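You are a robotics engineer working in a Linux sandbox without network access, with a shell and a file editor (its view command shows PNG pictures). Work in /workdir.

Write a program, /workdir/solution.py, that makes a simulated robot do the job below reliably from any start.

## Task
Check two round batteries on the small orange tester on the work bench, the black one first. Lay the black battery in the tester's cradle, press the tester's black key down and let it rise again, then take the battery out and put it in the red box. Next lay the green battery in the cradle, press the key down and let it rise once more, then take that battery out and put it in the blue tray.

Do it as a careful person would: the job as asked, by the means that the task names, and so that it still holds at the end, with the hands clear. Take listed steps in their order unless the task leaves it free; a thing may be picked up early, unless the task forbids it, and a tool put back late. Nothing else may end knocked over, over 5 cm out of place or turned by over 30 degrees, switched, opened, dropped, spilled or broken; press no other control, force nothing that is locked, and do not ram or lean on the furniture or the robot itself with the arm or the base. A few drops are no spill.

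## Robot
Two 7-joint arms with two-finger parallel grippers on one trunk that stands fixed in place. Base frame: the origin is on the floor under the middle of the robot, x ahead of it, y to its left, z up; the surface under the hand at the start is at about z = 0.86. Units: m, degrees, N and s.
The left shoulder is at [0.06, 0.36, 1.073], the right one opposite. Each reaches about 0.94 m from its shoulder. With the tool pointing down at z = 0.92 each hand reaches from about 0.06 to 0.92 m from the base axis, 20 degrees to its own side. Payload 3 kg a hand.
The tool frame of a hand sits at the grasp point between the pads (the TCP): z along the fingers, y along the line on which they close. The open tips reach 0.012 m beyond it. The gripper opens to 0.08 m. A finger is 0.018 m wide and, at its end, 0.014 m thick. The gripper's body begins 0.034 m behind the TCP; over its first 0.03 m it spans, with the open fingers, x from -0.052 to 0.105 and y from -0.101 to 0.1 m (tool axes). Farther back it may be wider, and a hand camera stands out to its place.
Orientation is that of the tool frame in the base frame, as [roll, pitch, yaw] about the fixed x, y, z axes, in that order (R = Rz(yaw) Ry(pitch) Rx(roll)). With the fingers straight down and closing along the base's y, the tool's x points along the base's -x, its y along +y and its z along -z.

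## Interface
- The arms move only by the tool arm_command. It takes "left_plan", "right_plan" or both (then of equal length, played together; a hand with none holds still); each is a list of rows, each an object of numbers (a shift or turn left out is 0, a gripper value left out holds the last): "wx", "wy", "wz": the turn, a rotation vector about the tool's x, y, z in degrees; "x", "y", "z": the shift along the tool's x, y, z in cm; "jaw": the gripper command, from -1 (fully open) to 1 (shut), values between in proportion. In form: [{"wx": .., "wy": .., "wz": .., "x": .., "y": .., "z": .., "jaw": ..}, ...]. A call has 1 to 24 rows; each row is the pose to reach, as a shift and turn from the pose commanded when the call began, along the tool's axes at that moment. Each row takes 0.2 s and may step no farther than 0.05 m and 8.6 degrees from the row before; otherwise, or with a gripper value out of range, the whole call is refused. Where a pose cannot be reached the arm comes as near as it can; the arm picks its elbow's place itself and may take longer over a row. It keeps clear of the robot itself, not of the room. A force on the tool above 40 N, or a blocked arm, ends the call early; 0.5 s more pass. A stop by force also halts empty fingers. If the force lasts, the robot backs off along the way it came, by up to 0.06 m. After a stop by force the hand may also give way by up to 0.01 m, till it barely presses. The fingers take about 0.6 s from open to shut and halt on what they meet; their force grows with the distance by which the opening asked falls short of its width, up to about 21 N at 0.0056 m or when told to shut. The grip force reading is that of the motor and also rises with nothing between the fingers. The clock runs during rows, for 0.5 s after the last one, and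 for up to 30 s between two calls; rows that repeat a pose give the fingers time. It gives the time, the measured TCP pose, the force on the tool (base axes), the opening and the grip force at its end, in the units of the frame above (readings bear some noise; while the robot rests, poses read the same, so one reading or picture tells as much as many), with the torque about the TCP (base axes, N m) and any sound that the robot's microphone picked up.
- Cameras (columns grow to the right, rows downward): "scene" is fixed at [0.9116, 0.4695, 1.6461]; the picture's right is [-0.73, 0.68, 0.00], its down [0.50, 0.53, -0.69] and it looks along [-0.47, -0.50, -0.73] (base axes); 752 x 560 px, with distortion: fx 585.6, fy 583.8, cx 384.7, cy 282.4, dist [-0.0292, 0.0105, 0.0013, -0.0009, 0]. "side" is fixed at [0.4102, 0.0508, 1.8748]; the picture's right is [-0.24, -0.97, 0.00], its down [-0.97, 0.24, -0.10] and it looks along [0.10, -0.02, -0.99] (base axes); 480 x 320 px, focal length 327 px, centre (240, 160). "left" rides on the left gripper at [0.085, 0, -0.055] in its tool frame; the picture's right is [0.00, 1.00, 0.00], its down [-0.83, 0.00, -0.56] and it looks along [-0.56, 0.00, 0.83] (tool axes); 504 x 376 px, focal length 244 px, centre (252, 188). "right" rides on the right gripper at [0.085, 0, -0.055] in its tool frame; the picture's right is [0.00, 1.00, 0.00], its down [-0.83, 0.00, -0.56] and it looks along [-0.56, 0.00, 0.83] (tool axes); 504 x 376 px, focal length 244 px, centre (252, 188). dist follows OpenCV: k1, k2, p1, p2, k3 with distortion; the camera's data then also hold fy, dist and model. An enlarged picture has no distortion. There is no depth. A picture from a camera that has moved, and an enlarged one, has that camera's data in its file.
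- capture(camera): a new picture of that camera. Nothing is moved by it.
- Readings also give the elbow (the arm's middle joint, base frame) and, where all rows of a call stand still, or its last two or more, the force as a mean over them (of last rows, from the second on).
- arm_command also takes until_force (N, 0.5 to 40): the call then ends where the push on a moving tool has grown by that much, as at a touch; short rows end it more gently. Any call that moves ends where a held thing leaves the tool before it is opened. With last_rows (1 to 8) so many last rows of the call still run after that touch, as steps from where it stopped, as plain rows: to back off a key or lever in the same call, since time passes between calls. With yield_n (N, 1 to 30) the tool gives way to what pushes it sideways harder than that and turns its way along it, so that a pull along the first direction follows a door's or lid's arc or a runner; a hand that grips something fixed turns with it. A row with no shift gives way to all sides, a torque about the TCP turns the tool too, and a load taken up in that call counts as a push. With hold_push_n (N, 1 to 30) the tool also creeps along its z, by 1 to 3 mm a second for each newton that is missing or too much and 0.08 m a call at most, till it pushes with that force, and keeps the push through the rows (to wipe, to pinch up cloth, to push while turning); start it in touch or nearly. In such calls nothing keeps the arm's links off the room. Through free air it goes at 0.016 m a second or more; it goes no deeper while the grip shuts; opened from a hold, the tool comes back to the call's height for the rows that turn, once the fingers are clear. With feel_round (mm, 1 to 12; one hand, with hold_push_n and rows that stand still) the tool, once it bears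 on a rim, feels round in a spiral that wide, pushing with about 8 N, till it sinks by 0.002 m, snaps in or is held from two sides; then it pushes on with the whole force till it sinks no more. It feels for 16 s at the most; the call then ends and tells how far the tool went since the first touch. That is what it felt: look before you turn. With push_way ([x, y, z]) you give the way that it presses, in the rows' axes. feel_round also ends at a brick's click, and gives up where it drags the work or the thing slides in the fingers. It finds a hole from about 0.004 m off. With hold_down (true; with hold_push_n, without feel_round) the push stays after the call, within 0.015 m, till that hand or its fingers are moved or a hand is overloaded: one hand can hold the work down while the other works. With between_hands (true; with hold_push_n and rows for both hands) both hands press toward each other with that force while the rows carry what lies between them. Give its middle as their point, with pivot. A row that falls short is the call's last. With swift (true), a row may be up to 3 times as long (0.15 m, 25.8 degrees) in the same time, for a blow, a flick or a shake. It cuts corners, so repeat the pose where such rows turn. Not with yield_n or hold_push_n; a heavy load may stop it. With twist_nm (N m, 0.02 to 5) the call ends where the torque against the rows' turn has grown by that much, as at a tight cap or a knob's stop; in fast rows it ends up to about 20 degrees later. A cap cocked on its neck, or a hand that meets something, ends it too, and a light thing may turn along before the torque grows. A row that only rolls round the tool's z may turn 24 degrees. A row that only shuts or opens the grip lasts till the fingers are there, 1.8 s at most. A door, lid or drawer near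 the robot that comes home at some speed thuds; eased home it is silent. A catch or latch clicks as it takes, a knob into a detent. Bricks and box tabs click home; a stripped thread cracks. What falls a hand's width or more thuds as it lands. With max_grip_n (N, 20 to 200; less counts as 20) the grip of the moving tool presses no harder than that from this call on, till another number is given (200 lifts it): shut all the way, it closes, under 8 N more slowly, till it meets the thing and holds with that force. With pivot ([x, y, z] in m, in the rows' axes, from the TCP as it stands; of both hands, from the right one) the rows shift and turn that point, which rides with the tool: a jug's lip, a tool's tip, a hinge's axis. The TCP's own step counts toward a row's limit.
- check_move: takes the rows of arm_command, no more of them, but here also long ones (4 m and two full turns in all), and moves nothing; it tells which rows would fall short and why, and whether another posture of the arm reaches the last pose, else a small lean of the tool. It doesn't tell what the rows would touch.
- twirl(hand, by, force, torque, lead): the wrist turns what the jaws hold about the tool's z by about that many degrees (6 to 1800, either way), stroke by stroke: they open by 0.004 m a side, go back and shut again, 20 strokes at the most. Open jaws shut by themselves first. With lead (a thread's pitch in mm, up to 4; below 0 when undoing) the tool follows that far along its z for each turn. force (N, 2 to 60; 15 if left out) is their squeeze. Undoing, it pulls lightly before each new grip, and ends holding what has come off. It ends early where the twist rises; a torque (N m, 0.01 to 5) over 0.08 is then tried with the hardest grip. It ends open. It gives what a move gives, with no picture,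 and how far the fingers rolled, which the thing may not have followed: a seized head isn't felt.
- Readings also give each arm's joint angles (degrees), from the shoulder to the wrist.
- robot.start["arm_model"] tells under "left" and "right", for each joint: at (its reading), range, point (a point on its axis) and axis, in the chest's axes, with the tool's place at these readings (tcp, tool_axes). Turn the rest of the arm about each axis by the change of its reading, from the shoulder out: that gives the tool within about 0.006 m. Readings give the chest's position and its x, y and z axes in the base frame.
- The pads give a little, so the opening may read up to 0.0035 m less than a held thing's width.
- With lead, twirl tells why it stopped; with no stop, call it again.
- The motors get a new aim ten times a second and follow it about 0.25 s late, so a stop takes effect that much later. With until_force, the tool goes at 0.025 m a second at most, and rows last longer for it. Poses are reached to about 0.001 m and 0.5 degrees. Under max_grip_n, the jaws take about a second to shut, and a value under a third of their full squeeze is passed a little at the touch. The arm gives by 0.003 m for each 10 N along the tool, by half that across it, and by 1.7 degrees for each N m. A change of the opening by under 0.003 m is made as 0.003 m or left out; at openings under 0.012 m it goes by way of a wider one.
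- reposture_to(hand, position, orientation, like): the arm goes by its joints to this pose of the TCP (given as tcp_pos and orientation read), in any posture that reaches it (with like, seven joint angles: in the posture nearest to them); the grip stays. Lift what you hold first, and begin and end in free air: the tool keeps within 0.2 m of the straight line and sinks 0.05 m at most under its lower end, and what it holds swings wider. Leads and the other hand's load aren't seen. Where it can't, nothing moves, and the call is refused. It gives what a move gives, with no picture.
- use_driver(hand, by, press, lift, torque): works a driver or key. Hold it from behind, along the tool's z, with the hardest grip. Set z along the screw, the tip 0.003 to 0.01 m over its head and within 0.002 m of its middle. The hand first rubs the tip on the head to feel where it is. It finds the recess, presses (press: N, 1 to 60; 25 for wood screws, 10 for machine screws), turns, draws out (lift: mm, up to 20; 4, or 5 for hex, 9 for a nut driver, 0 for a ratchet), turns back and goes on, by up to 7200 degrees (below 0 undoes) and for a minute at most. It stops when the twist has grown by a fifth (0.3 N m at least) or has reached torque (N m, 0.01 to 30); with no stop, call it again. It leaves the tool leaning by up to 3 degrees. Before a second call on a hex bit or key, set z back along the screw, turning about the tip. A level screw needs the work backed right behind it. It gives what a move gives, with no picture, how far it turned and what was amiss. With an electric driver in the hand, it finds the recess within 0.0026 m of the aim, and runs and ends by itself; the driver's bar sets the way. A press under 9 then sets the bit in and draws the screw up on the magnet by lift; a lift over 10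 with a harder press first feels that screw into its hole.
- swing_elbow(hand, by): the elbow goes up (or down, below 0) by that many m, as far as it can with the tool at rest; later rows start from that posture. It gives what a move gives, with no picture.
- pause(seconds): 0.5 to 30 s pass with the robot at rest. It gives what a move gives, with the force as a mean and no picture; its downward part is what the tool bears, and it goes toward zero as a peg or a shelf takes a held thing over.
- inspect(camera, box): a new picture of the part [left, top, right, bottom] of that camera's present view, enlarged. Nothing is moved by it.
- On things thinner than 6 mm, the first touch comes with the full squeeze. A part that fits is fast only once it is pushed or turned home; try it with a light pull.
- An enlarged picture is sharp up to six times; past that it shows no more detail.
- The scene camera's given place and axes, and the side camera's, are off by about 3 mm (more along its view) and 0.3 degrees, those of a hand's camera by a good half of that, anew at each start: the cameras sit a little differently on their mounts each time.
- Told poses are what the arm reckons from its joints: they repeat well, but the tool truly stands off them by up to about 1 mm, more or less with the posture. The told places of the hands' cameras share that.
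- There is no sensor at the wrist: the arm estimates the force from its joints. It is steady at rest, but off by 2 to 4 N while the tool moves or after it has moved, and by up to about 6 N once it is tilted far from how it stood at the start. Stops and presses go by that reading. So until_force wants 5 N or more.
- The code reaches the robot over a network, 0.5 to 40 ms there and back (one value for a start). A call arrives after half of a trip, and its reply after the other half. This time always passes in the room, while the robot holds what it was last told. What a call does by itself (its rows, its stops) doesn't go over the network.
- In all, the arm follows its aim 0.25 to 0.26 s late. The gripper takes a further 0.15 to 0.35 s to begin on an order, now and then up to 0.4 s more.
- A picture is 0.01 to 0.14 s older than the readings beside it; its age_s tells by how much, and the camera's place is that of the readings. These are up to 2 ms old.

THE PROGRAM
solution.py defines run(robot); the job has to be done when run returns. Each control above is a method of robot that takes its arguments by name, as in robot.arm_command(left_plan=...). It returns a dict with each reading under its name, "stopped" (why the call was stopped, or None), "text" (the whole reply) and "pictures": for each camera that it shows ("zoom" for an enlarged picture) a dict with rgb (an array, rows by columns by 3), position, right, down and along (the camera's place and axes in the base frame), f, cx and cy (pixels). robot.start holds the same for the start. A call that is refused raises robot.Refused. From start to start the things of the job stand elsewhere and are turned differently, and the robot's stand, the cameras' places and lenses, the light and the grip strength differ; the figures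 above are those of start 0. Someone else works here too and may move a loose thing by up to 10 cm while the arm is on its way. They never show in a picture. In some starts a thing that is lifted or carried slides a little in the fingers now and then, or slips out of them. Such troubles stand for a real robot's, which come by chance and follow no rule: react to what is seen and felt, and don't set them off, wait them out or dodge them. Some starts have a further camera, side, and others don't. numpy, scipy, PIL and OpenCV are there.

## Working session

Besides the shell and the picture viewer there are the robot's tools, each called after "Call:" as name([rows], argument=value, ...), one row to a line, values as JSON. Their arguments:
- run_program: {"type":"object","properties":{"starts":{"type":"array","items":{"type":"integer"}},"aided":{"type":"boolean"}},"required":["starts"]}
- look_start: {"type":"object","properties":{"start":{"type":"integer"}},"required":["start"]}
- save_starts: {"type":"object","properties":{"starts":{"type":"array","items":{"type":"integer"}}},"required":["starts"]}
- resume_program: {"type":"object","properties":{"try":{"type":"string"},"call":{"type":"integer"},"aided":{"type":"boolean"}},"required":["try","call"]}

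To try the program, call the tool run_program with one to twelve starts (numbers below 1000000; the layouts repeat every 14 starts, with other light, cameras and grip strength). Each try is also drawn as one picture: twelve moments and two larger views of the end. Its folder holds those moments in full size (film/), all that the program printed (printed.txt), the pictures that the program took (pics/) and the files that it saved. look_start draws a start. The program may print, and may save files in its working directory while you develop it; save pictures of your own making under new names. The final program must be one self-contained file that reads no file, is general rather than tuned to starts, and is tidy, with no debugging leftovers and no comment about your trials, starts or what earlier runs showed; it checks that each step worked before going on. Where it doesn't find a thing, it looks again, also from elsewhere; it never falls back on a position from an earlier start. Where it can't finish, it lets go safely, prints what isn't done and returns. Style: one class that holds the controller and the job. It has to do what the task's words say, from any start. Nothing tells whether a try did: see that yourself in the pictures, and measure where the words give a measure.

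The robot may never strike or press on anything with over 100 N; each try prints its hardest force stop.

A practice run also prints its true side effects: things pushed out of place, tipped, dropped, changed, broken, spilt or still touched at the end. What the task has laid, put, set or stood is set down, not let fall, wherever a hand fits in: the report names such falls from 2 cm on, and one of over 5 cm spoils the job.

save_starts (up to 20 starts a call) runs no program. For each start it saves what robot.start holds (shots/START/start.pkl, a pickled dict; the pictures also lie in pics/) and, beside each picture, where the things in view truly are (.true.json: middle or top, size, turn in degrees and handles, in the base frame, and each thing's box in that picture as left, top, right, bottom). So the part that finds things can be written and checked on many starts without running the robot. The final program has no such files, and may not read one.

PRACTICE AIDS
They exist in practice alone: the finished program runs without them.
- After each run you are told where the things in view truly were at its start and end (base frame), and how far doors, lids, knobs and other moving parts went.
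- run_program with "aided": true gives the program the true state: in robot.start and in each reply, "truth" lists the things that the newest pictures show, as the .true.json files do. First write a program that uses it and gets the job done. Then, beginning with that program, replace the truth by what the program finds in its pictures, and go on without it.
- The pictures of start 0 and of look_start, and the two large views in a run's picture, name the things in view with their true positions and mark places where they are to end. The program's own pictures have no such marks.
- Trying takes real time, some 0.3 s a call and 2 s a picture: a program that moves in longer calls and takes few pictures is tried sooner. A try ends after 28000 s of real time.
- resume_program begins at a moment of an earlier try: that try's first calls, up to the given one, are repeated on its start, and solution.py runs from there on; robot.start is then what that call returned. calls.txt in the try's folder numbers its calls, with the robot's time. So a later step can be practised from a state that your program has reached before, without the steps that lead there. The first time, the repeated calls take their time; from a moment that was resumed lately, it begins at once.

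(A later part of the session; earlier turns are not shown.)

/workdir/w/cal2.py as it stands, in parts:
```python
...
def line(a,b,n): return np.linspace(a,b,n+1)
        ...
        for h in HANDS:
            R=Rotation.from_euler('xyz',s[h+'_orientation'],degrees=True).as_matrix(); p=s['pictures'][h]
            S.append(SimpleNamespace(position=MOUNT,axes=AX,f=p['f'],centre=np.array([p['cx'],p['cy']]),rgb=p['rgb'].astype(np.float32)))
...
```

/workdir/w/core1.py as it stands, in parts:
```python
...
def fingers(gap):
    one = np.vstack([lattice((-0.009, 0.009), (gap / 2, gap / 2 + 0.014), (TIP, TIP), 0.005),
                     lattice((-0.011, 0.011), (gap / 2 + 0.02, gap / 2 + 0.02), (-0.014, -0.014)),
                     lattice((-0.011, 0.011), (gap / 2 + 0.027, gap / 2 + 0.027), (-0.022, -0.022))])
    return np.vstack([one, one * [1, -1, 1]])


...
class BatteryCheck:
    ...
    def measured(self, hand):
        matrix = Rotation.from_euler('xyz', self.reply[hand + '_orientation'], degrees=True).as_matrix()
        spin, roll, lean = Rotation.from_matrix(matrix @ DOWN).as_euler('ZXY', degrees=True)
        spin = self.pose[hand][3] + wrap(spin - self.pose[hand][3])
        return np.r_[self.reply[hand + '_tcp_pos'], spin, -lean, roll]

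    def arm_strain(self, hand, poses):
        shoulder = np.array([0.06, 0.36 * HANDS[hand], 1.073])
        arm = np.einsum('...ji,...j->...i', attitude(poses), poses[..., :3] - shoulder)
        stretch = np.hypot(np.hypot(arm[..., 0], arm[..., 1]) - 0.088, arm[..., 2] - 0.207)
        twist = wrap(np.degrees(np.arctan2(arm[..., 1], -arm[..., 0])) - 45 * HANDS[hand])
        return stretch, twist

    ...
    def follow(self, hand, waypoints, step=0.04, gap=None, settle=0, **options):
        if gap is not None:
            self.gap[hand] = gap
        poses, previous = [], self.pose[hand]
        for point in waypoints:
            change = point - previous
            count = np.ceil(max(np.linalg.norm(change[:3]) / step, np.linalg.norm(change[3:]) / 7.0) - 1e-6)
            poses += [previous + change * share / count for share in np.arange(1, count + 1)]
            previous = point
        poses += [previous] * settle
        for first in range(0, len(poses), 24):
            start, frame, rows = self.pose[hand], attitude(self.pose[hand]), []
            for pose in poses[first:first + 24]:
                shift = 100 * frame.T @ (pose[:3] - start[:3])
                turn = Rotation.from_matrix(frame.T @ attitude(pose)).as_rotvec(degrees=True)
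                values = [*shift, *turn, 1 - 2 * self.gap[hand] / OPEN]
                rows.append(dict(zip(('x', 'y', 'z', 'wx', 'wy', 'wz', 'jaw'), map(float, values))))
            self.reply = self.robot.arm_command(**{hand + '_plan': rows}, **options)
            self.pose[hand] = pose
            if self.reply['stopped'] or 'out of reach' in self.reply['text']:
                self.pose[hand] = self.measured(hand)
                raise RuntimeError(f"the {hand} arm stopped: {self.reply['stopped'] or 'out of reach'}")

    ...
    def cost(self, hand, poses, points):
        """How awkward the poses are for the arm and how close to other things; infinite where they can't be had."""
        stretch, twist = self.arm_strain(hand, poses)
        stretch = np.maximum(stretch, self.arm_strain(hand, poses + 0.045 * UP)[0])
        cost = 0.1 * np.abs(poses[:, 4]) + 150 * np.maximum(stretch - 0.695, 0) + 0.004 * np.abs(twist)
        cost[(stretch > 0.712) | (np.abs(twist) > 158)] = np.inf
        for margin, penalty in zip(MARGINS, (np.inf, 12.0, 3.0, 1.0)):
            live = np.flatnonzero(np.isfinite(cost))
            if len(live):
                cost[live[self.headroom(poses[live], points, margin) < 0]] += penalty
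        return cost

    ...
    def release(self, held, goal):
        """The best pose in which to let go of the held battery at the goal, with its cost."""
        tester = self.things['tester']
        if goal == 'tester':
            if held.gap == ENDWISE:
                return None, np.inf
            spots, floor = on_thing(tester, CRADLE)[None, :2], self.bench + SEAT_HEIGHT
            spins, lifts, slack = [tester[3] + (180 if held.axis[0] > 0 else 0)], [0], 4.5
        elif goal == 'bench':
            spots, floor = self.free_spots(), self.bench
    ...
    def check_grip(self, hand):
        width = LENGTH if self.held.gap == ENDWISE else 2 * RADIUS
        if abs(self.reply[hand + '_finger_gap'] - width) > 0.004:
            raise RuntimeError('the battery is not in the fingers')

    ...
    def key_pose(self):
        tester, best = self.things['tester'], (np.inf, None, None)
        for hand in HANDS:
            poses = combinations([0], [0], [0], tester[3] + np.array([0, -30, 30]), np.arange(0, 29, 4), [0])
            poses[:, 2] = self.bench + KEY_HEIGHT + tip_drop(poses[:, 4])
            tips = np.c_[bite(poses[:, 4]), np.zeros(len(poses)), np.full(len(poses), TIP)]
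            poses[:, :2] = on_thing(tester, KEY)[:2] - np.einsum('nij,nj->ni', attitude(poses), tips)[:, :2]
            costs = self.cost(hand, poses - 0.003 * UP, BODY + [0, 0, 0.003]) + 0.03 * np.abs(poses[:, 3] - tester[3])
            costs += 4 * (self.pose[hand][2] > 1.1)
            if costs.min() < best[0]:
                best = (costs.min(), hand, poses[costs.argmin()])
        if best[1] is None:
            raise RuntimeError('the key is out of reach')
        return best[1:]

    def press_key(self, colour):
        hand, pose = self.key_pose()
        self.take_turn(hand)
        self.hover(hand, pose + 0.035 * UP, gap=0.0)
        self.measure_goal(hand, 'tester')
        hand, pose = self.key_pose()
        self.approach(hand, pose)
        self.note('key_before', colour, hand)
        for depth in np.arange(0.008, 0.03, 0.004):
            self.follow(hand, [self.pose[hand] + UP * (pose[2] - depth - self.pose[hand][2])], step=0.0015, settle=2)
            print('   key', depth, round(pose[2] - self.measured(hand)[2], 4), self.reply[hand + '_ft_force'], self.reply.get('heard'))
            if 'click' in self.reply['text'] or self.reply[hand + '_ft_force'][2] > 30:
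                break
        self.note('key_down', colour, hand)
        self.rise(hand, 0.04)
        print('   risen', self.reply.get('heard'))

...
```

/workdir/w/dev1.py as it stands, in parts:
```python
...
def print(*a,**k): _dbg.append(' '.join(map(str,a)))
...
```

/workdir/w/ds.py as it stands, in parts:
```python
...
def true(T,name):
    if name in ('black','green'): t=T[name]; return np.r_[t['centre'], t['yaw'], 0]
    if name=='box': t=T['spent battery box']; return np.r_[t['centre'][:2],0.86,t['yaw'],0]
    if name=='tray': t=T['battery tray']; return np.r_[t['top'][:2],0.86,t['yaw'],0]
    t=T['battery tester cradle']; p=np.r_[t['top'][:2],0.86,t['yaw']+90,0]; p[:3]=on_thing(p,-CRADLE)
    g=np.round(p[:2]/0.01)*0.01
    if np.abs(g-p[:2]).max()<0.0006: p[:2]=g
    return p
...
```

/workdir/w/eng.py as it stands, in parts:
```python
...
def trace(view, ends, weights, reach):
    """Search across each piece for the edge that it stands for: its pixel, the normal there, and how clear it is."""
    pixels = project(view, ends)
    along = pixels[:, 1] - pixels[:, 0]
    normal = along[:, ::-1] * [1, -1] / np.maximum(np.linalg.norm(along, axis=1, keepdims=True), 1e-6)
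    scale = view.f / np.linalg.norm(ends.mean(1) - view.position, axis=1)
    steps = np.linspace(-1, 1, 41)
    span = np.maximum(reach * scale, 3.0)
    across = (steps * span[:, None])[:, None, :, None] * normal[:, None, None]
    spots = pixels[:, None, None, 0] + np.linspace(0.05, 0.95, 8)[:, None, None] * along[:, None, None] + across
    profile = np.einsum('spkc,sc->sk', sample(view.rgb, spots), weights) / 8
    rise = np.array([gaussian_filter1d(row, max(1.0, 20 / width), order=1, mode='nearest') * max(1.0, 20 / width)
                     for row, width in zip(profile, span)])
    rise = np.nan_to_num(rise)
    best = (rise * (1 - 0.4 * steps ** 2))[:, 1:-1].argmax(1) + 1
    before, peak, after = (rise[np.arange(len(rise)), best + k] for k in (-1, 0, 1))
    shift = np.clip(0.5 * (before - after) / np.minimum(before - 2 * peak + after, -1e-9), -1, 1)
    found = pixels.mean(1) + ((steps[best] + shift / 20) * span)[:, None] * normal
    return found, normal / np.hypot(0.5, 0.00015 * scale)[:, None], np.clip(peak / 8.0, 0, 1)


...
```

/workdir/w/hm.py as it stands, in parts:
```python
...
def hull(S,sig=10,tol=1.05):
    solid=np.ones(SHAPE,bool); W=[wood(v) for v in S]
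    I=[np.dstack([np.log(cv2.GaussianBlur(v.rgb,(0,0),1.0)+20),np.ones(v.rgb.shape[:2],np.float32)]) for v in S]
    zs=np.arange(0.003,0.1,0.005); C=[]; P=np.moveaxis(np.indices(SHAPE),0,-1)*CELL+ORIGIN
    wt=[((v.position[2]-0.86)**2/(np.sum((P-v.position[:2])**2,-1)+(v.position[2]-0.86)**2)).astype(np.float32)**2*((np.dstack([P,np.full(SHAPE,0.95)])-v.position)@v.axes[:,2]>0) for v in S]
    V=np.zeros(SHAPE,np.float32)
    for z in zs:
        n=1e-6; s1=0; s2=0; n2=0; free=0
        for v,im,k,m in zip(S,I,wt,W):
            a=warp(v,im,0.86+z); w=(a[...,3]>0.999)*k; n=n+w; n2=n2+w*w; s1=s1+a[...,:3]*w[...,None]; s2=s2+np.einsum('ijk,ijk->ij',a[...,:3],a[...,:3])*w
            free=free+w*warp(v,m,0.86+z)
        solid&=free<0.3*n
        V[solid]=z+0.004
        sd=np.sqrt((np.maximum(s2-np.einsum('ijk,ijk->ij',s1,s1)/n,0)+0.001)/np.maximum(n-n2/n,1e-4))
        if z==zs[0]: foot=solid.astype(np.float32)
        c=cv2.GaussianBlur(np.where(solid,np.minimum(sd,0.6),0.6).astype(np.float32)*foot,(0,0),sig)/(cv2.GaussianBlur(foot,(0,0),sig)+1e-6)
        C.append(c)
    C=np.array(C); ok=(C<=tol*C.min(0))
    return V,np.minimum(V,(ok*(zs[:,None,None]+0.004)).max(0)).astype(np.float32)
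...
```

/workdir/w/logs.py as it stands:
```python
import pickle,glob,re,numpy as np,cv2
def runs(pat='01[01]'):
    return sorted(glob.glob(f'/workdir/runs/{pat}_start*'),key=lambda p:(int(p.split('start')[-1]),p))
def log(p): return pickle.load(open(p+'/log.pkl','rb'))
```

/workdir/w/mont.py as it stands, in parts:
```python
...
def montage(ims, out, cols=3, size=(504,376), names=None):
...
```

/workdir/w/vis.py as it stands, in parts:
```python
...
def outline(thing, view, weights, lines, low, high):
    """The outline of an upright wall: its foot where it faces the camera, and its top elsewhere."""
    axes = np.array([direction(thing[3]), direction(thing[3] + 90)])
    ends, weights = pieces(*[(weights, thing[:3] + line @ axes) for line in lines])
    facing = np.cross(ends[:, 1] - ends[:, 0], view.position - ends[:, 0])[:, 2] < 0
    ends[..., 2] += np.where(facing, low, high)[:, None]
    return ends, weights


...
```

View /workdir/w/b.png

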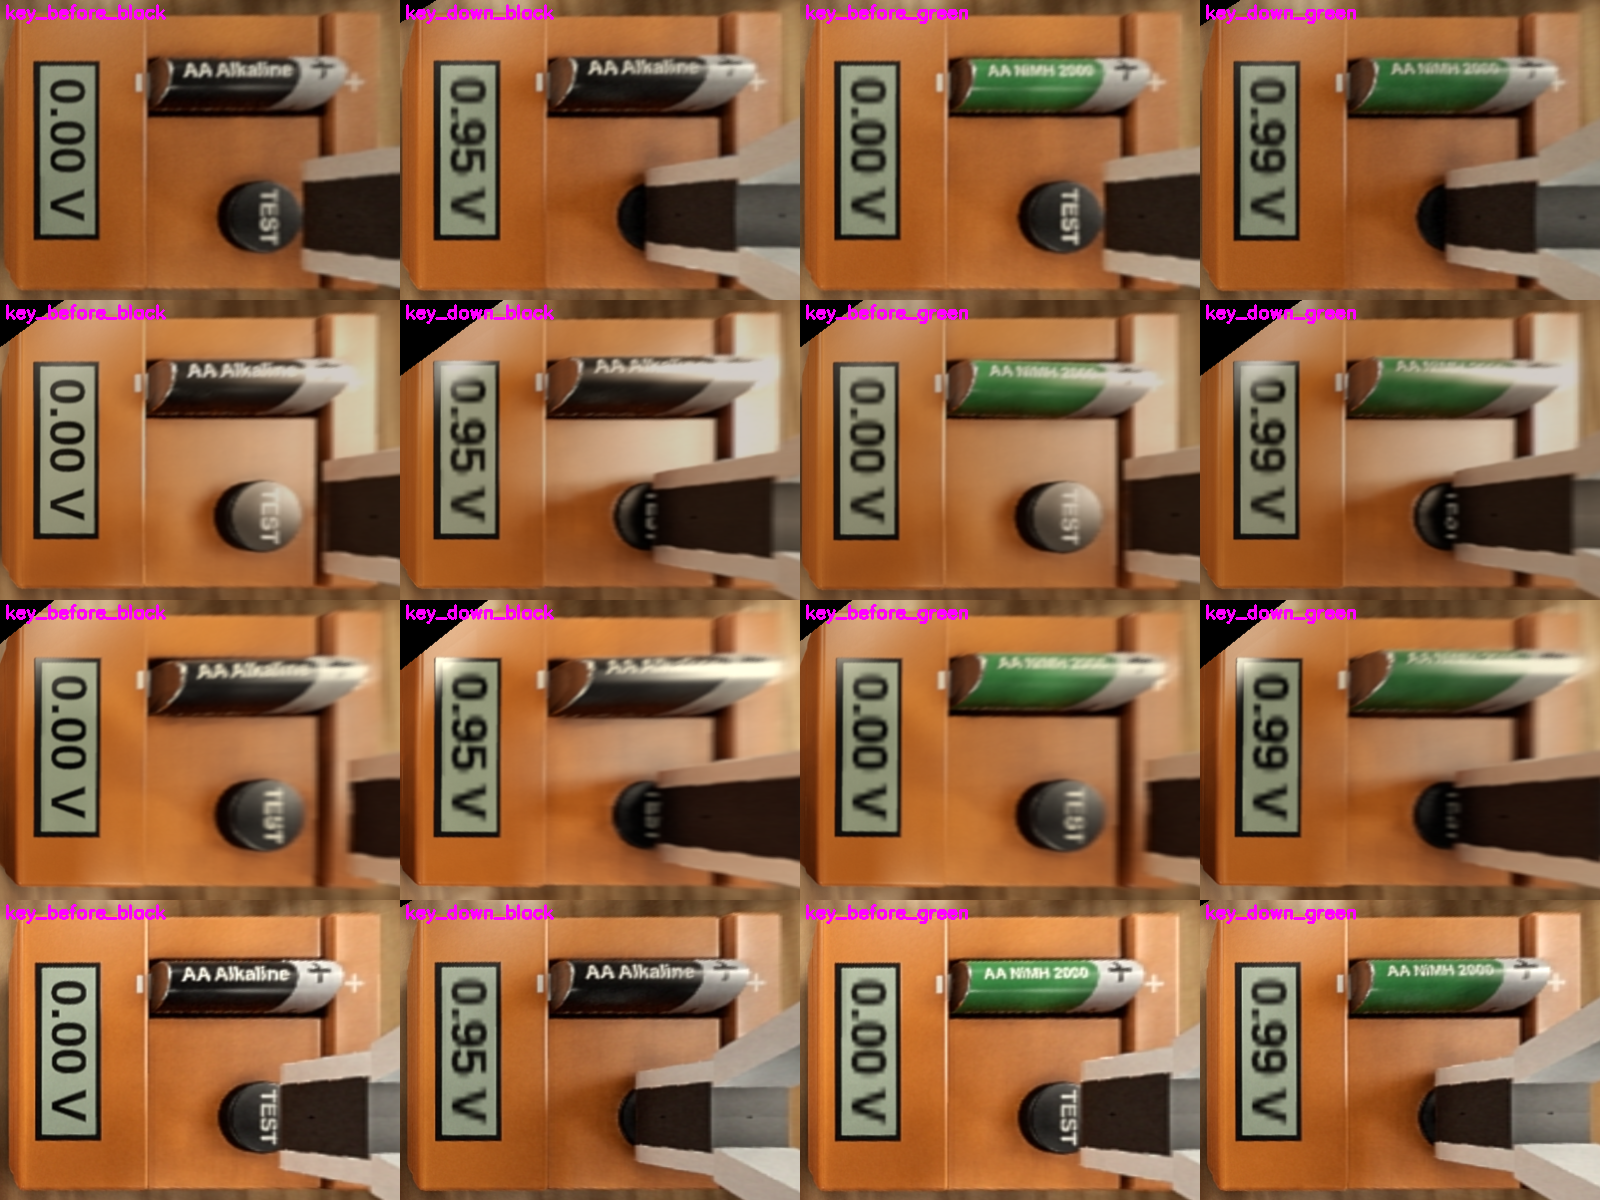

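```bash
cd /workdir/w; cat > sol.py <<'E'
"""Check two batteries on the bench tester; the black one then goes in the red box, the green one in the blue tray.

The hand cameras survey the bench, which gives the things of the job and a height map of everything else.
Each thing is measured again from close by just before it is used, and each step is checked before the next.

A hand's pose is [x, y, z, spin, pitch, roll]: with all angles 0 the fingers point down and close along y,
and pitch leans them forward. A thing's pose is [x, y, z, yaw, slope]: a battery's is that of its middle and
points to its plus end, the others' are taken at their foot. Lengths are in metres and angles in degrees.
"""
import contextlib
import itertools
from types import SimpleNamespace

import cv2
import numpy as np
from scipy.ndimage import gaussian_filter1d
from scipy.spatial.transform import Rotation

# The robot.
HANDS = {'left': 1, 'right': -1}
DOWN = np.diag([-1.0, 1.0, -1.0])
UP = np.array([0, 0, 1.0, 0, 0, 0])
TIP = 0.012
MAX_STRETCH, MAX_TWIST = 0.712, 148
OPEN, PEEP, ACROSS, ENDWISE = 0.08, 0.05, 0.022, 0.066
MOUNT = np.array([0.085, 0, -0.055])
CAMERA_AXES = np.array([[0, 1, 0], [-0.8268, 0, -0.5625], [-0.5625, 0, 0.8268]]).T
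PARK = np.array([0.33, 0.60, 1.12, 0, 0, 0])
LOOKOUTS = np.array([(0.40, 0.22, 1.12, 0, -15, 0), (0.60, 0.32, 1.10, 0, -15, 0), (0.78, 0.29, 1.07, 0, -5, 0),
                     (0.79, 0.26, 1.07, -80, -5, 0), (0.78, 0.16, 1.07, -160, -5, 0), (0.72, 0.00, 1.07, -90, -8, 0),
                     (0.55, 0.04, 1.09, -40, -12, 0)])
LOOKOUT_SHIFTS = np.array([(0, 0, 0, 0, 0, 0), (-0.05, 0.02, 0, 25, 0, 0), (0.02, -0.06, 0.02, -20, 0, 0)])

# The things.
BENCH, BENCH_COLOUR = 0.86, np.array([175.0, 135.0, 90.0])
SORTING = {'black': 'box', 'green': 'tray'}
RADIUS, LENGTH, BAND = 0.0067, 0.05, 0.011
TESTER_SIZE, TESTER_HEIGHT, WALL_HEIGHT, SEAT_HEIGHT = (0.110, 0.085), 0.030, 0.028, 0.022
CRADLE, CRADLE_LENGTH = np.array([0.012, 0.020]), 0.054
KEY, KEY_RADIUS, KEY_HEIGHT = np.array([0.018, -0.020]), 0.011, 0.032
DISPLAY, DISPLAY_SIZE = np.array([-0.040, 0.0]), (0.0196, 0.0536)
CONTAINERS = {'box': SimpleNamespace(colour='red', size=(0.100, 0.080), height=0.045, floor=0.003, wall=0.004),
              'tray': SimpleNamespace(colour='blue', size=(0.150, 0.085), height=0.016, floor=0.003, wall=0.006)}

# The height map, and the margins that a hand should keep from what it shows.
CELL, ORIGIN, SHAPE = 0.002, np.array([0.2, -0.6]), (400, 600)
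MARGINS = (0.002, 0.005, 0.009, 0.015)

# Mixes of red, green and blue that rise across an edge: into a thing of that colour, or out of a battery's body.
TINTS = {'red': np.array([0.5, -1, 0]), 'blue': np.array([-1, 0, 1]), 'grey': np.array([-1, 0, 1]),
         'white': np.array([0, 0, 1]), 'light': np.ones(3) / 3,
         'black': np.array([0.8, 0, 0.2]), 'green': np.array([0.5, -1, 0.5])}


# -------------------------------------------------------------------------------------------------- geometry
def wrap(angle):
    return (np.asarray(angle) + 180.0) % 360.0 - 180.0


def ramp(value, zero, one):
    return np.clip((value - zero) / (one - zero), 0, 1)


def combinations(*choices):
    return np.array(list(itertools.product(*choices)), float)


def lattice(xs, ys, zs, step=0.008):
    return combinations(*[np.linspace(a, b, 1 + int(np.ceil(abs(b - a) / step))) for a, b in (xs, ys, zs)])


def direction(yaw, slope=0.0):
    yaw, slope = np.radians(yaw), np.radians(slope)
    return np.array([np.cos(yaw) * np.cos(slope), np.sin(yaw) * np.cos(slope), np.sin(slope)])


def on_thing(thing, offset, height=0.0):
    return thing[:3] + offset[0] * direction(thing[3]) + offset[1] * direction(thing[3] + 90) + [0, 0, height]


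def within(thing, size, points, offset=(0, 0)):
    """Which points lie over a rectangle of that size on the thing."""
    points = points[..., :2] - on_thing(thing, offset)[:2]
    return ((np.abs(points @ direction(thing[3])[:2]) <= size[0] / 2)
            & (np.abs(points @ direction(thing[3] + 90)[:2]) <= size[1] / 2))


def grid(origin, shape):
    return origin + CELL * np.moveaxis(np.indices(shape), 0, -1)


def attitude(pose):
    pose = np.asarray(pose, float)
    angles = np.stack([pose[..., 3], pose[..., 5], -pose[..., 4]], -1)
    return Rotation.from_euler('ZXY', angles, degrees=True).as_matrix() @ DOWN


def mirrored(hand, pose):
    """A pose given for the left hand, for either hand."""
    return pose * [1, HANDS[hand], 1, HANDS[hand], 1, 1]


def shoulder(hand):
    return np.array([0.06, 0.36 * HANDS[hand], 1.073])


def arm_strain(hand, poses):
    """How far the poses stretch the arm, and how far they twist its wrist from the middle of its range."""
    arm = np.einsum('...ji,...j->...i', attitude(poses), poses[..., :3] - shoulder(hand))
    stretch = np.hypot(np.hypot(arm[..., 0], arm[..., 1]) - 0.088, arm[..., 2] - 0.207)
    return stretch, wrap(np.degrees(np.arctan2(arm[..., 1], -arm[..., 0])) - 45 * HANDS[hand])


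def wound(hand, pose):
    """The pose with its spin counted the way that the wrist gets there."""
    outward = pose[:2] - shoulder(hand)[:2]
    spin = np.degrees(np.arctan2(outward[1], outward[0])) - 45 * HANDS[hand] - arm_strain(hand, pose)[1]
    return np.r_[pose[:3], pose[3] + 360 * np.round((spin - pose[3]) / 360), pose[4:]]


def within_reach(hand, pose):
    pose = np.array(pose, float)
    outward = pose[:2] - shoulder(hand)[:2]
    for _ in range(3):
        pose[:2] -= max(0.0, arm_strain(hand, pose)[0] - MAX_STRETCH) * outward / np.linalg.norm(outward)
    return pose


def tip_drop(pitch):
    """How far below the grasp point the finger tips end."""
    return TIP * np.cos(np.radians(pitch)) + 0.009 * np.abs(np.sin(np.radians(pitch)))


def bite(pitch):
    """Where along their width the pads of a leaning hand reach deepest."""
    return 0.006 * np.clip(pitch / 8.0, -1, 1)


def finger_points(gap):
    one = np.vstack([lattice((-0.009, 0.009), (gap / 2, gap / 2 + 0.014), (TIP, TIP), 0.005),
                     lattice((-0.011, 0.011), (gap / 2 + 0.020, gap / 2 + 0.020), (-0.014, -0.014)),
                     lattice((-0.011, 0.011), (gap / 2 + 0.027, gap / 2 + 0.027), (-0.022, -0.022))])
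    return np.vstack([one, one * [1, -1, 1]])


PALM = np.vstack([lattice((-0.019, 0.019), (-0.098, 0.098), (-0.031, -0.031)),
                  lattice((-0.022, 0.022), (-0.103, 0.103), (-0.042, -0.042)),
                  lattice((-0.031, 0.031), (-0.103, 0.103), (-0.077, -0.077), 0.015),
                  lattice((-0.052, -0.028), (-0.018, 0.018), (-0.041, -0.041)),
                  lattice((0.070, 0.105), (-0.014, 0.014), (-0.043, -0.043))])


def hand_points(gap, held=None):
    """Points on the underside of the hand and of the battery that it holds, in the tool's frame."""
    points = [PALM, finger_points(gap)]
    if held:
        points.append(held.centre + np.linspace(-LENGTH / 2, LENGTH / 2, 9)[:, None] * held.axis + [0, 0, RADIUS])
    return np.vstack(points)


# -------------------------------------------------------------------------------------------------- pictures
def camera(picture, position, axes, gain=1.0):
    return SimpleNamespace(position=position, axes=axes, f=picture['f'], rgb=(picture['rgb'] * gain).astype(np.float32),
                           centre=np.array([picture['cx'], picture['cy']]) - 0.5)


def project(view, points):
    local = (np.asarray(points) - view.position) @ view.axes
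    return view.centre + view.f * local[..., :2] / np.maximum(local[..., 2:], 1e-3)


def sample(image, pixels):
    """The image at the pixels; NaN stands for what a picture doesn't show."""
    flat = pixels.reshape(len(pixels), -1, 2).astype(np.float32)
    values = cv2.remap(image, flat, None, cv2.INTER_LINEAR, borderValue=(np.nan,) * 4)
    return values.reshape(pixels.shape[:-1] + image.shape[2:])


def from_above(view, image, origin, shape, z):
    """An image taken in the view, laid on a level grid."""
    lens = np.array([[view.f, 0, view.centre[0]], [0, view.f, view.centre[1]], [0, 0, 1]])
    plane = np.array([[0, CELL, 0], [CELL, 0, 0], np.r_[origin, z] - view.position]).T
    return cv2.warpPerspective(image, lens @ view.axes.T @ plane, shape[::-1],
                               flags=cv2.INTER_LINEAR | cv2.WARP_INVERSE_MAP, borderValue=(np.nan,) * 4)


def steepness(view, points):
    """The squared cosine of the angle from upright at which the view sees points on the bench."""
    rise = (view.position[2] - BENCH) ** 2
    return (rise / (rise + np.sum((points[..., :2] - view.position[:2]) ** 2, -1))).astype(np.float32)


def colour_share(view, colour):
    """How well each pixel matches the colour, from 0 to 1."""
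    lab = cv2.cvtColor(np.clip(np.nan_to_num(view.rgb) / 255, 0, 1), cv2.COLOR_RGB2Lab)
    light, a, b = np.moveaxis(lab + 0 * view.rgb, -1, 0)
    grey = ramp(np.hypot(a, b - 6), 19, 11)
    return dict(red=ramp(a, 12, 24) * ramp(a - 0.7 * b, 0, 8), blue=ramp(b, -8, -18),
                orange=ramp(a, 11, 19) * ramp(b, 33, 43), green=ramp(a, -3, -14) * ramp(b, 2, 12),
                grey=grey, black=grey * ramp(light, 55, 30), white=grey * ramp(light, 40, 62))[colour]


def colour_map(views, colour, origin, shape, levels):
    """How much of the colour stands at all the levels over a grid, mostly by the steepest views."""
    total, weight, cells = 0.0, 0.0, grid(origin, shape)
    for view in views:
        image = colour_share(view, colour)
        share = np.min([from_above(view, image, origin, shape, z) for z in levels], 0)
        trust = steepness(view, cells) ** 6 * np.isfinite(share)
        total, weight = total + np.nan_to_num(share) * trust, weight + trust
    return total / np.where(weight > 0, weight, np.nan)


def relief(views):
    """Heights over the bench: where the views don't see bare wood, the level at which they agree best."""
    images = []
    for view in views:
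        red, green, blue = np.moveaxis(np.log(cv2.GaussianBlur(view.rgb, (0, 0), 1.5) + 8), -1, 0)
        wood = (red - green > 0.035 + 0.4 * (green - blue)) & (red - green < 0.4) & (np.abs(green - blue - 0.42) < 0.2)
        images.append(np.dstack([np.log(cv2.GaussianBlur(view.rgb, (0, 0), 1.0) + 20), wood]))
    trusts = [steepness(view, grid(ORIGIN, SHAPE)) ** 2 for view in views]
    levels = np.arange(0.003, 0.1, 0.005, dtype=np.float32)
    solid, solids, misfits = True, [], []
    for level in levels:
        weight, self_weight, total, squares = 1e-6, 0.0, 0.0, 0.0
        for view, image, trust in zip(views, images, trusts):
            seen = from_above(view, image, ORIGIN, SHAPE, BENCH + level)
            trust = trust * np.isfinite(seen[..., 0])
            seen = cv2.patchNaNs(seen, 0)
            weight, self_weight, total = weight + trust, self_weight + trust ** 2, total + seen * trust[..., None]
            squares = squares + trust * np.einsum('ijk,ijk->ij', seen[..., :3], seen[..., :3])
        solid = solid & (total[..., 3] < 0.3 * weight)
        scatter = np.maximum(squares - np.sum(total[..., :3] ** 2, -1) / weight, 0) + 0.001
        misfit = np.sqrt(scatter / np.maximum(weight - self_weight / weight, 1e-4))
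        solids.append(solid)
        misfits.append(cv2.GaussianBlur(np.where(solid, np.minimum(misfit, 0.6), 0.6) * solids[0], (0, 0), 10))
    likely = (misfits <= 1.05 * np.min(misfits, 0)) * levels[:, None, None]
    heights = np.minimum(likely.max(0), (solids * levels[:, None, None]).max(0)) + 0.004
    return heights * cv2.morphologyEx(solids[0].astype(np.uint8), cv2.MORPH_OPEN, np.ones((3, 3), np.uint8))


def likeness(patch, other):
    return cv2.matchTemplate(patch, other[8:-8, 8:-8], cv2.TM_CCOEFF_NORMED).max()


# -------------------------------------------------------------------------------------------------- edge models
def pieces(*lines):
    """Cut (tint, polyline) pairs into straight pieces; facing along a piece, the tint is higher on its left."""
    ends = np.concatenate([np.stack([line[:-1], line[1:]], 1) for _, line in lines])
    return ends, np.concatenate([np.tile(tint, (len(line) - 1, 1)) for tint, line in lines])


def rectangle(size, centre, corner):
    """The sides of a rectangle, anticlockwise and short of its corners."""
    x, y = np.divide(size, 2)
    sides = [((-x + corner, -y), (x - corner, -y)), ((x, -y + corner), (x, y - corner))]
    return [centre + sign * np.linspace(a, b, 5) for sign in (1, -1) for a, b in sides]


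def outline(thing, view, tint, lines, low, high):
    """The outline of an upright wall: its foot where it faces the camera, and its top elsewhere."""
    axes = np.array([direction(thing[3]), direction(thing[3] + 90)])
    ends, tints = pieces(*[(tint, thing[:3] + line @ axes) for line in lines])
    facing = np.cross(ends[:, 1] - ends[:, 0], view.position - ends[:, 0])[:, 2] < 0
    ends[..., 2] += np.where(facing, low, high)[:, None]
    return ends, tints


def battery_edges(colour, battery, view, radius=0.00695, end=0.0245):
    axis, ray = direction(battery[3], battery[4]), view.position - battery[:3]
    ray -= (ray @ axis) * axis
    facing, limb = ray / np.linalg.norm(ray), np.arccos(radius / np.linalg.norm(ray))

    def curve(along, around):
        along, around = np.reshape(along, (-1, 1)), np.reshape(around, (-1, 1))
        return battery[:3] + along * axis + radius * (np.cos(around) * facing + np.sin(around) * np.cross(facing, axis))

    body, band, arc = np.linspace(-0.023, 0.009, 6), np.linspace(0.013, 0.023, 3), np.linspace(-1.2, 1.2, 7)
    tint, white = TINTS[colour], TINTS['white']
    return pieces((tint, curve(body, limb)), (-tint, curve(body, -limb)), (-white, curve(band, limb)),
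                  (white, curve(band, -limb)), (tint, curve(-end, arc)), (-tint, curve(BAND, arc)), (white, curve(end, arc)))


def pad_edges(shift):
    """The edges of the open pads in the tool's frame, for a camera that is shifted on its mount."""
    lines = [np.linspace((0.009, 0.0491, 0.008), (0.009, 0.0491, -0.003), 4),
             np.linspace((0.007, 0.0482, -0.0055), (-0.007, 0.0483, -0.0055), 4),
             np.linspace((0.009, 0.042, 0.0092), (0.009, 0.047, 0.0092), 3)]
    return pieces(*[(TINTS['light'], side - shift) for line in lines for side in (line, line[::-1] * [1, -1, 1])])


def edges(name, pose, view):
    if name == 'pads':
        return pad_edges(pose)
    if name in SORTING:
        return battery_edges(name, pose, view)
    if name in CONTAINERS:
        kind = CONTAINERS[name]
        return outline(pose, view, TINTS[kind.colour], rectangle(kind.size, 0, 0.012), 0.001, kind.height - 0.002)
    key = KEY + KEY_RADIUS * np.array([direction(turn)[:2] for turn in range(0, 361, 30)])
    parts = [outline(pose, view, TINTS['grey'], rectangle(DISPLAY_SIZE, DISPLAY, 0.002), TESTER_HEIGHT, TESTER_HEIGHT),
             outline(pose, view, TINTS['grey'], [key], WALL_HEIGHT, KEY_HEIGHT)]
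    return [np.concatenate(part) for part in zip(*parts)]


def trace(view, ends, tints, reach):
    """Look across each piece for its edge: the pixel, the normal over its noise, and how clear it is (NaN if hidden)."""
    pixels = project(view, ends)
    along = pixels[:, 1] - pixels[:, 0]
    normal = along[:, ::-1] * [1, -1] / np.maximum(np.linalg.norm(along, axis=1, keepdims=True), 1e-6)
    scale = view.f / np.linalg.norm(ends.mean(1) - view.position, axis=1)
    steps, spans = np.linspace(-1, 1, 41), np.maximum(reach * scale, 3.0)
    across = (steps * spans[:, None])[:, None, :, None] * normal[:, None, None]
    spots = pixels[:, None, None, 0] + np.linspace(0.05, 0.95, 8)[:, None, None] * along[:, None, None] + across
    profiles = np.einsum('spkc,sc->sk', sample(view.rgb, spots), tints) / 8
    rise = np.nan_to_num([blur * gaussian_filter1d(profile, blur, order=1, mode='nearest')
                          for profile, blur in zip(profiles, np.maximum(1.0, 20 / spans))])
    best = (rise * (1 - 0.4 * steps ** 2))[:, 1:-1].argmax(1) + 1
    before, peak, after = (rise[np.arange(len(rise)), best + k] for k in (-1, 0, 1))
    shift = np.clip(0.5 * (before - after) / np.minimum(before - 2 * peak + after, -1e-9), -1, 1)
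    found = pixels.mean(1) + ((steps[best] + shift / 20) * spans)[:, None] * normal
    return found, normal / np.hypot(0.5, 0.00015 * scale)[:, None], ramp(peak, 0, 8) + 0 * profiles.sum(1)


def fit(name, start, spread, views, reaches=(0.005, 0.003, 0.0015, 0.001)):
    """Move a model by about its spread until its edges lie on those in the views; also tell what share of them do."""
    spread, moved = np.array(spread), np.zeros(len(start))

    def misses(trial):
        middles = [project(view, edges(name, start + spread * trial, view)[0]).mean(1) for view in views]
        return np.sum((np.concatenate(middles) - found) * normals, 1)

    for reach in reaches:
        traces = [trace(view, *edges(name, start + spread * moved, view), reach) for view in views]
        found, normals, clear = (np.concatenate(part) for part in zip(*traces))
        slopes = np.stack([misses(moved + 0.01 * unit) - misses(moved) for unit in np.eye(len(moved))], 1) / 0.01
        for width in (8.0, 4.0, 2.0, 1.5, 1.5):
            miss = misses(moved)
            weighted = slopes.T * np.nan_to_num(clear) / (1 + (miss / width) ** 2) ** 2
            moved -= np.linalg.solve(weighted @ slopes + np.eye(len(moved)), weighted @ miss + moved)
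    hits = np.nansum(clear * (np.abs(misses(moved)) < 2.5))
    return start + spread * moved, hits / max(np.isfinite(clear).sum(), len(clear) / 2)


# -------------------------------------------------------------------------------------------------- finding things
def border(x, y, width):
    return [(-x, x, y - width, y), (-x, x, -y, width - y), (-x, width - x, -y, y), (x - width, x, -y, y)]


def battery_looks(body, like_body):
    return [(body, 0, 1, [(-23, -6, -6, 6)]), (body, 0, 1, [(-6, 10, -6, 6)]), ('white', 0, 1, [(13, 24, -6, 6)]),
            *[(like_body, 1.3, 0, [box]) for box in ((-22, 9, 10, 15), (-22, 9, -15, -10), (-36, -29, -6, 6))],
            *[('white', 1.1, 0, [box]) for box in ((12, 25, 10, 15), (12, 25, -15, -10), (29, 35, -6, 6))]]


# For each thing: the levels at which it is looked at, and its parts as
# (colour, the share of it that scores 0, the share that scores 1, boxes in millimetres).
LOOKS = {'black': ([0.003], battery_looks('black', 'grey')),
         'green': ([0.003], battery_looks('green', 'green')),
         'tester': ([0.03], [('orange', 0, 0.9, [(-54, 54, -41, 41)]), ('orange', 1, 0, [(-49, -31, -26, 26)]),
                             ('grey', -0.3, 1, [(11, 25, -27, -13)]), ('orange', 1.5, 0, border(66, 54, 9))]),
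         'box': ([0.005, 0.044], [('red', 0, 1, border(49, 39, 12)), ('red', 1, 0, border(60, 50, 9))]),
         'tray': ([0.003, 0.015], [('blue', 0, 1, border(74, 41, 10)), ('blue', 1, 0, border(85, 53, 9))])}


def search(name, views, low, high, z):
    """The few poses at that height, between two corners, at which the views look most like the thing, with scores."""
    levels, parts = LOOKS[name]
    rim = int(max(np.hypot(*np.abs(box).reshape(2, 2).max(1)) for *_, boxes in parts for box in boxes) / 1000 / CELL) + 1
    origin, shape = low - rim * CELL, tuple(np.rint((high - low) / CELL).astype(int) + 2 * rim)
    maps = {colour: colour_map(views, colour, origin, shape, np.add(z, levels)) for colour in {part[0] for part in parts}}
    seen = np.isfinite(maps[parts[0][0]]).astype(np.float32)
    offsets = 1000 * grid(-rim * CELL, (2 * rim + 1,) * 2)
    yaws, scores = np.arange(0, 180 if name in CONTAINERS else 360, 6), []
    for yaw in yaws:
        u, v = offsets @ direction(yaw)[:2], offsets @ direction(yaw + 90)[:2]
        score = 1.0
        for colour, zero, one, boxes in parts:
            kernel = np.max([ramp(np.min([u - a, b - u, v - c, d - v], 0), -1, 1) for a, b, c, d in boxes], 0)
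            share, shown = (cv2.filter2D(image, -1, kernel / kernel.sum())[rim:-rim, rim:-rim]
                            for image in (np.nan_to_num(maps[colour]), seen))
            trust = ramp(shown, 0.1, 0.4)
            score = score * (trust * ramp(share / np.maximum(shown, 0.1), zero, one) + 0.5 * (1 - trust))
        scores.append(score)
    best, cells, found = np.max(scores, 0), grid(low, scores[0].shape), []
    for _ in range(3 if name in SORTING else 1):
        cell = np.unravel_index(best.argmax(), best.shape)
        found.append((best[cell], np.r_[cells[cell], z, yaws[np.argmax([score[cell] for score in scores])], 0]))
        best[np.linalg.norm(cells - cells[cell], axis=-1) < 0.012] = 0
    return found


def locate(name, views, areas):
    """The thing's pose: found by its colours in one of the areas (corner, corner, height), then fitted by its edges."""
    spread = (0.004, 0.004, 0.002, 8, 4) if name in SORTING else (0.004, 0.004, 0.0005, 4, 0)
    best, highest = None, 0.0
    for score, guess in itertools.chain(*(search(name, views, *area) for area in areas)):
        showing = [view for view in views if np.isfinite(sample(view.rgb, project(view, guess[None, :3]))).all()]
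        pose, quality = fit(name, guess, spread, sorted(showing or views, key=lambda view: -steepness(view, guess))[:4])
        TRACE(name, score, quality, pose)
        if score > 0.1 and quality > 0.4 and score * quality ** 2 > highest:
            best, highest = pose, score * quality ** 2
    if best is None:
        raise RuntimeError(f'{title(name)} is not to be seen')
    return best


def title(name):
    return f'the {name} battery' if name in SORTING else f'the {name}'


def TRACE(*a):
    pass


# -------------------------------------------------------------------------------------------------- the job
class BatteryCheck:
    def __init__(self, robot):
        self.robot = robot
        self.reply = robot.start
        self.setbacks = (RuntimeError, robot.Refused)
        self.pose = {hand: np.zeros(6) for hand in HANDS}
        self.pose = {hand: wound(hand, self.measured(hand)) for hand in HANDS}
        self.gap = {hand: OPEN for hand in HANDS}
        self.held = None
        self.mount, self.gain = {}, {}
        self.shifts = itertools.cycle(LOOKOUT_SHIFTS)
        self.things = {}
        self.unsorted = list(SORTING)
        self.clutter, self.tops = None, {}

    # ---------------------------------------------------------------------------------------------- steps
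    def run(self):
        steps = [('find the things', self.survey)]
        for colour, container in SORTING.items():
            steps += [(f'lay the {colour} battery in the cradle', self.bring, colour, 'tester'),
                      (f'press the key for the {colour} battery', self.test, colour),
                      (f'put the {colour} battery in the {container}', self.sort, colour)]
        try:
            while steps:
                self.persist(*steps[0][1:])
                steps.pop(0)
            print('Both batteries are checked and put away.')
        except self.setbacks as setback:
            print(f'Stopped because {setback}. Not done:', '; '.join(step[0] for step in steps))
        finally:
            self.withdraw()

    def persist(self, step, *arguments, attempts=5):
        """Do a step; after a setback, get clear, look over the whole bench anew and try again."""
        for attempt in range(attempts):
            try:
                if attempt and step != self.survey:
                    self.get_clear()
                    self.survey()
                return step(*arguments)
            except self.setbacks as setback:
                if attempt == attempts - 1:
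                    raise
                print(f'Looking again because {setback}.')

    def bring(self, colour, goal):
        for _ in range(3):
            if not self.held and self.lies_in(colour, goal):
                return
            if not self.held:
                self.pick(colour, goal)
            self.put()
        if not self.lies_in(colour, goal):
            raise RuntimeError(f'{title(colour)} does not lie in {title(goal)}')

    def test(self, colour):
        """Press the key; if the display shows no reading, seat the battery anew and press once more."""
        self.bring(colour, 'tester')
        if not self.press_key():
            self.pick(colour, 'tester')
            self.bring(colour, 'tester')
            self.press_key()

    def sort(self, colour):
        self.bring(colour, SORTING[colour])
        self.unsorted.remove(colour)

    def pick(self, colour, goal):
        grasp = self.plan(colour, goal)
        self.take_turn(grasp.hand)
        self.measure_battery(colour, grasp.hand, [self.aside(grasp.hand, grasp.pose), grasp.pose + 0.05 * UP])
        grasp = self.plan(colour, goal)
        hand = grasp.hand
        self.take_turn(hand)
        self.hover(hand, grasp.pose + 0.04 * UP, grasp.gap)
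        self.approach(hand, grasp.pose)
        touch = self.touch_down(hand, grasp.pose[2])
        if grasp.lift:
            self.creep(hand, touch + grasp.lift)
        self.set_gap(hand, 0.0)
        self.held = grasp
        self.check_grip()
        self.rise(hand, 0.03)
        self.check_grip()

    def put(self):
        held, hand = self.held, self.held.hand
        pose = self.release_pose()
        for _ in range(3):
            self.hover(hand, pose + (0.035 if held.goal == 'tester' else 0.05) * UP)
            self.check_grip()
            self.measure_held()
            if held.goal != 'bench':
                self.measure_thing(held.goal, hand)
            earlier, pose = pose, self.release_pose()
            if np.linalg.norm(pose[:2] - earlier[:2]) < 0.02 and abs(wrap(pose[3] - earlier[3])) < 20:
                break
        self.hover(hand, pose + 0.025 * UP)
        self.approach(hand, pose)
        self.check_grip()
        self.creep(hand, pose[2] + 0.0005)
        self.things[held.colour] = self.held_pose()
        self.held = None
        self.set_gap(hand, held.gap)
        self.rise(hand, 0.03)
        self.measure_battery(held.colour, hand, [pose + 0.05 * UP, self.aside(hand, pose)])

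    def press_key(self):
        """Press the key till it clicks and let it rise; tell whether the display showed a reading in between."""
        hand, pose = self.key_pose(HANDS)
        self.take_turn(hand)
        self.hover(hand, pose + 0.035 * UP, 0.0)
        self.measure_thing('tester', hand)
        hand, pose = self.key_pose([hand])
        self.hover(hand, pose + 0.025 * UP)
        self.approach(hand, pose)
        idle = self.read_display(hand)
        for depth in np.arange(0.008, 0.025, 0.004):
            self.creep(hand, pose[2] - depth)
            clicked = 'click' in str(self.reply.get('heard'))
            if clicked or self.reply[hand + '_ft_force'][2] > 28:
                break
        pressed = self.read_display(hand)
        self.creep(hand, pose[2] + 0.009)
        released = self.read_display(hand)
        self.rise(hand, 0.025)
        reading = likeness(idle, pressed) < 0.93
        if not (clicked or reading):
            raise RuntimeError('the key did not go down')
        if reading and likeness(released, pressed) > likeness(released, idle):
            raise RuntimeError('the key did not rise')
        return reading

    def withdraw(self):
        """Set down whatever is still held, and take both hands away."""
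        self.get_clear()
        if self.held:
            with contextlib.suppress(*self.setbacks):
                self.held.goal = 'bench'
                self.put()
        if self.held:
            hand, gap = self.held.hand, self.held.gap
            with contextlib.suppress(*self.setbacks):
                self.follow(hand, [self.at_height(hand, BENCH + TIP)], step=0.01, until_force=6)
            self.held = None
            with contextlib.suppress(*self.setbacks):
                self.set_gap(hand, gap)
            self.get_clear()
        for hand in HANDS:
            with contextlib.suppress(*self.setbacks):
                self.park(hand)

    # ---------------------------------------------------------------------------------------------- checks
    def lies_in(self, colour, goal):
        battery, thing = self.things[colour], self.things[goal]
        if goal == 'tester':
            miss = battery[:3] - on_thing(thing, CRADLE, SEAT_HEIGHT + RADIUS)
            return (np.linalg.norm(miss[:2]) < 0.006 and abs(miss[2]) < 0.003
                    and abs(battery[4]) < 5 and abs(wrap(2 * (battery[3] - thing[3]))) < 20)
        kind = CONTAINERS[goal]
        return within(thing, kind.size, battery) and battery[2] < BENCH + kind.floor + RADIUS + 0.005

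    def gripping(self):
        width = LENGTH if self.held.gap == ENDWISE else 2 * RADIUS
        return abs(self.reply[self.held.hand + '_finger_gap'] - width) < 0.005

    def check_grip(self):
        if not self.gripping():
            raise RuntimeError(f'{title(self.held.colour)} is not in the fingers')

    # ---------------------------------------------------------------------------------------------- looking
    def calibrate(self, hand, shots):
        """Find where the camera sits from the open pads, and its colour cast from the bench."""
        pads = [camera(picture, MOUNT, CAMERA_AXES) for _, picture in shots]
        self.mount[hand] = MOUNT + fit('pads', np.zeros(3), [0.002] * 3, pads, (0.006, 0.003, 0.0012))[0]
        self.gain[hand] = 1.0
        bench = lattice((0.35, 0.7), (-0.4, 0.4), (BENCH, BENCH))
        views = [self.view(hand, *shot) for shot in shots]
        colours = np.concatenate([sample(view.rgb, project(view, bench))[steepness(view, bench) > 0.4] for view in views])
        self.gain[hand] = BENCH_COLOUR / np.nanmedian(colours, 0)

    def view(self, hand, pose, picture, masked=True):
        """A hand camera's picture with its place in the room, and without the fingers and what they hold."""
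        frame = attitude(pose)
        view = camera(picture, pose[:3] + frame @ self.mount[hand], frame @ CAMERA_AXES, self.gain[hand])
        if masked:
            inner = self.reply[hand + '_finger_gap'] / 2 - 0.001
            finger = np.vstack([combinations((-0.011, 0.011), (inner, inner + 0.018), (TIP + 0.001,)),
                                combinations((-0.015, 0.015), (inner + 0.008, inner + 0.042), (-0.036,))])
            bodies = [finger, finger * [1, -1, 1]]
            if self.held and self.held.hand == hand:
                ends = [self.held.centre + side * self.held.axis for side in (-0.022, 0.022)]
                bodies.append(np.vstack([end + 0.009 * combinations(*[(-1, 1)] * 3) for end in ends]))
            for body in bodies:
                corners = project(view, pose[:3] + body @ frame.T).astype(np.int32)
                cv2.fillConvexPoly(view.rgb, cv2.convexHull(corners), (np.nan,) * 3)
        return view

    def shot(self, hand):
        return self.measured(hand), self.robot.capture(camera=hand)['pictures'][hand]

    def close_up(self, hand, point, radius, masked=True):
        pose, whole = self.measured(hand), self.robot.start['pictures'][hand]
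        size = np.array(whole['rgb'].shape[1::-1])
        corners = project(self.view(hand, pose, whole, False), point + radius * combinations((-1, 1), (-1, 1), (0,)))
        low = np.clip(corners.min(0), 0, size - 60)
        box = [int(edge) for edge in (*low, *np.clip(corners.max(0), low + 60, size))]
        return self.view(hand, pose, self.robot.inspect(camera=hand, box=box)['pictures']['zoom'], masked)

    def survey(self):
        """Look over the bench with both hands, each time from other places."""
        views, shift = [], next(self.shifts)
        for hand in HANDS:
            self.take_turn(hand)
            self.park(hand)
            shots = []
            for lookout in LOOKOUTS:
                self.follow(hand, [within_reach(hand, mirrored(hand, lookout + shift))], settle=3)
                shots.append(self.shot(hand))
            if hand not in self.mount:
                self.calibrate(hand, shots)
            views += [self.view(hand, *shot) for shot in shots]
            self.park(hand)
        self.find_things(views)
        self.map_clutter(views)
        self.update_map()

    def find_things(self, views):
        low, high = ORIGIN + 0.05, ORIGIN + CELL * np.array(SHAPE) - 0.05
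        things = {name: locate(name, views, [(low, high, BENCH)]) for name in ('tester', *CONTAINERS)}
        tester = things['tester'][:2]
        for colour in self.unsorted:
            if not (self.held and self.held.colour == colour):
                things[colour] = locate(colour, views, [(low, high, BENCH + RADIUS + 0.001),
                                                        (tester - 0.06, tester + 0.06, BENCH + TESTER_HEIGHT + 0.002)])
        self.things = things

    def map_clutter(self, views):
        """Make the height map of all that is not a thing of the job."""
        heights, cells = relief(views), grid(ORIGIN, SHAPE)
        bench_edge = np.argmax(np.mean(heights == 0, 1) > 0.5)
        heights[:bench_edge + 5] = 0
        for name, size in [('tester', TESTER_SIZE)] + [(name, kind.size) for name, kind in CONTAINERS.items()]:
            heights[within(self.things[name], np.add(size, 0.02), cells)] = 0
        # The far side of a thing is poorly seen, so it counts as no lower than its front.
        for nearer, row in zip(heights, heights[1:]):
            row[:] = np.maximum(row, nearer * (row > 0))
        for name, kind in CONTAINERS.items():
            filled = colour_map(views, kind.colour, ORIGIN, SHAPE, [BENCH + kind.floor + RADIUS]) < 0.3
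            inside = within(self.things[name], np.subtract(kind.size, 2 * kind.wall + 0.008), cells)
            heights[inside & filled] = kind.floor + 2 * RADIUS
        for colour in SORTING.keys() & self.things.keys():
            heights[within(self.things[colour], (LENGTH + 0.018, 2 * RADIUS + 0.018), cells)] = 0
        self.clutter = heights

    def measure_battery(self, colour, hand, lookouts):
        battery, views = self.things[colour], []
        for lookout in lookouts:
            self.hover(hand, lookout, PEEP)
            views.append(self.close_up(hand, battery[:3], 0.05))
        self.things[colour] = locate(colour, views, [(battery[:2] - 0.03, battery[:2] + 0.03, battery[2])])
        self.update_map()

    def measure_thing(self, name, hand):
        """Measure the tester or a container from above it; if it has been moved, the map no longer holds."""
        thing, view = self.things[name], self.view(hand, *self.shot(hand))
        if name == 'tester':
            found, quality = fit(name, thing, (0.004, 0.004, 0.0005, 4, 0), [view])
            TRACE(name, 1, quality, found)
        else:
            found, quality = locate(name, [view], [(thing[:2] - 0.1, thing[:2] + 0.1, BENCH)]), 1.0
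        if quality < 0.6 or np.linalg.norm(found[:2] - thing[:2]) > 0.012:
            raise RuntimeError(f'{title(name)} is not where it was')
        self.things[name] = np.r_[found[:2], BENCH, found[3:]]
        self.update_map()

    def held_pose(self):
        pose = self.measured(self.held.hand)
        x, y, z = attitude(pose) @ self.held.axis
        return np.r_[pose[:3] + attitude(pose) @ self.held.centre, np.degrees([np.arctan2(y, x), np.arcsin(z)])]

    def measure_held(self):
        """See how far the battery has slid down or tipped in the fingers."""
        held, battery = self.held, self.held_pose()
        view = self.close_up(held.hand, battery[:3], 0.03, masked=False)
        fits = [fit(held.colour, battery + [0, 0, -slide, 0, tip], (0.0008, 0.0008, 0.003, 1, 6), [view])
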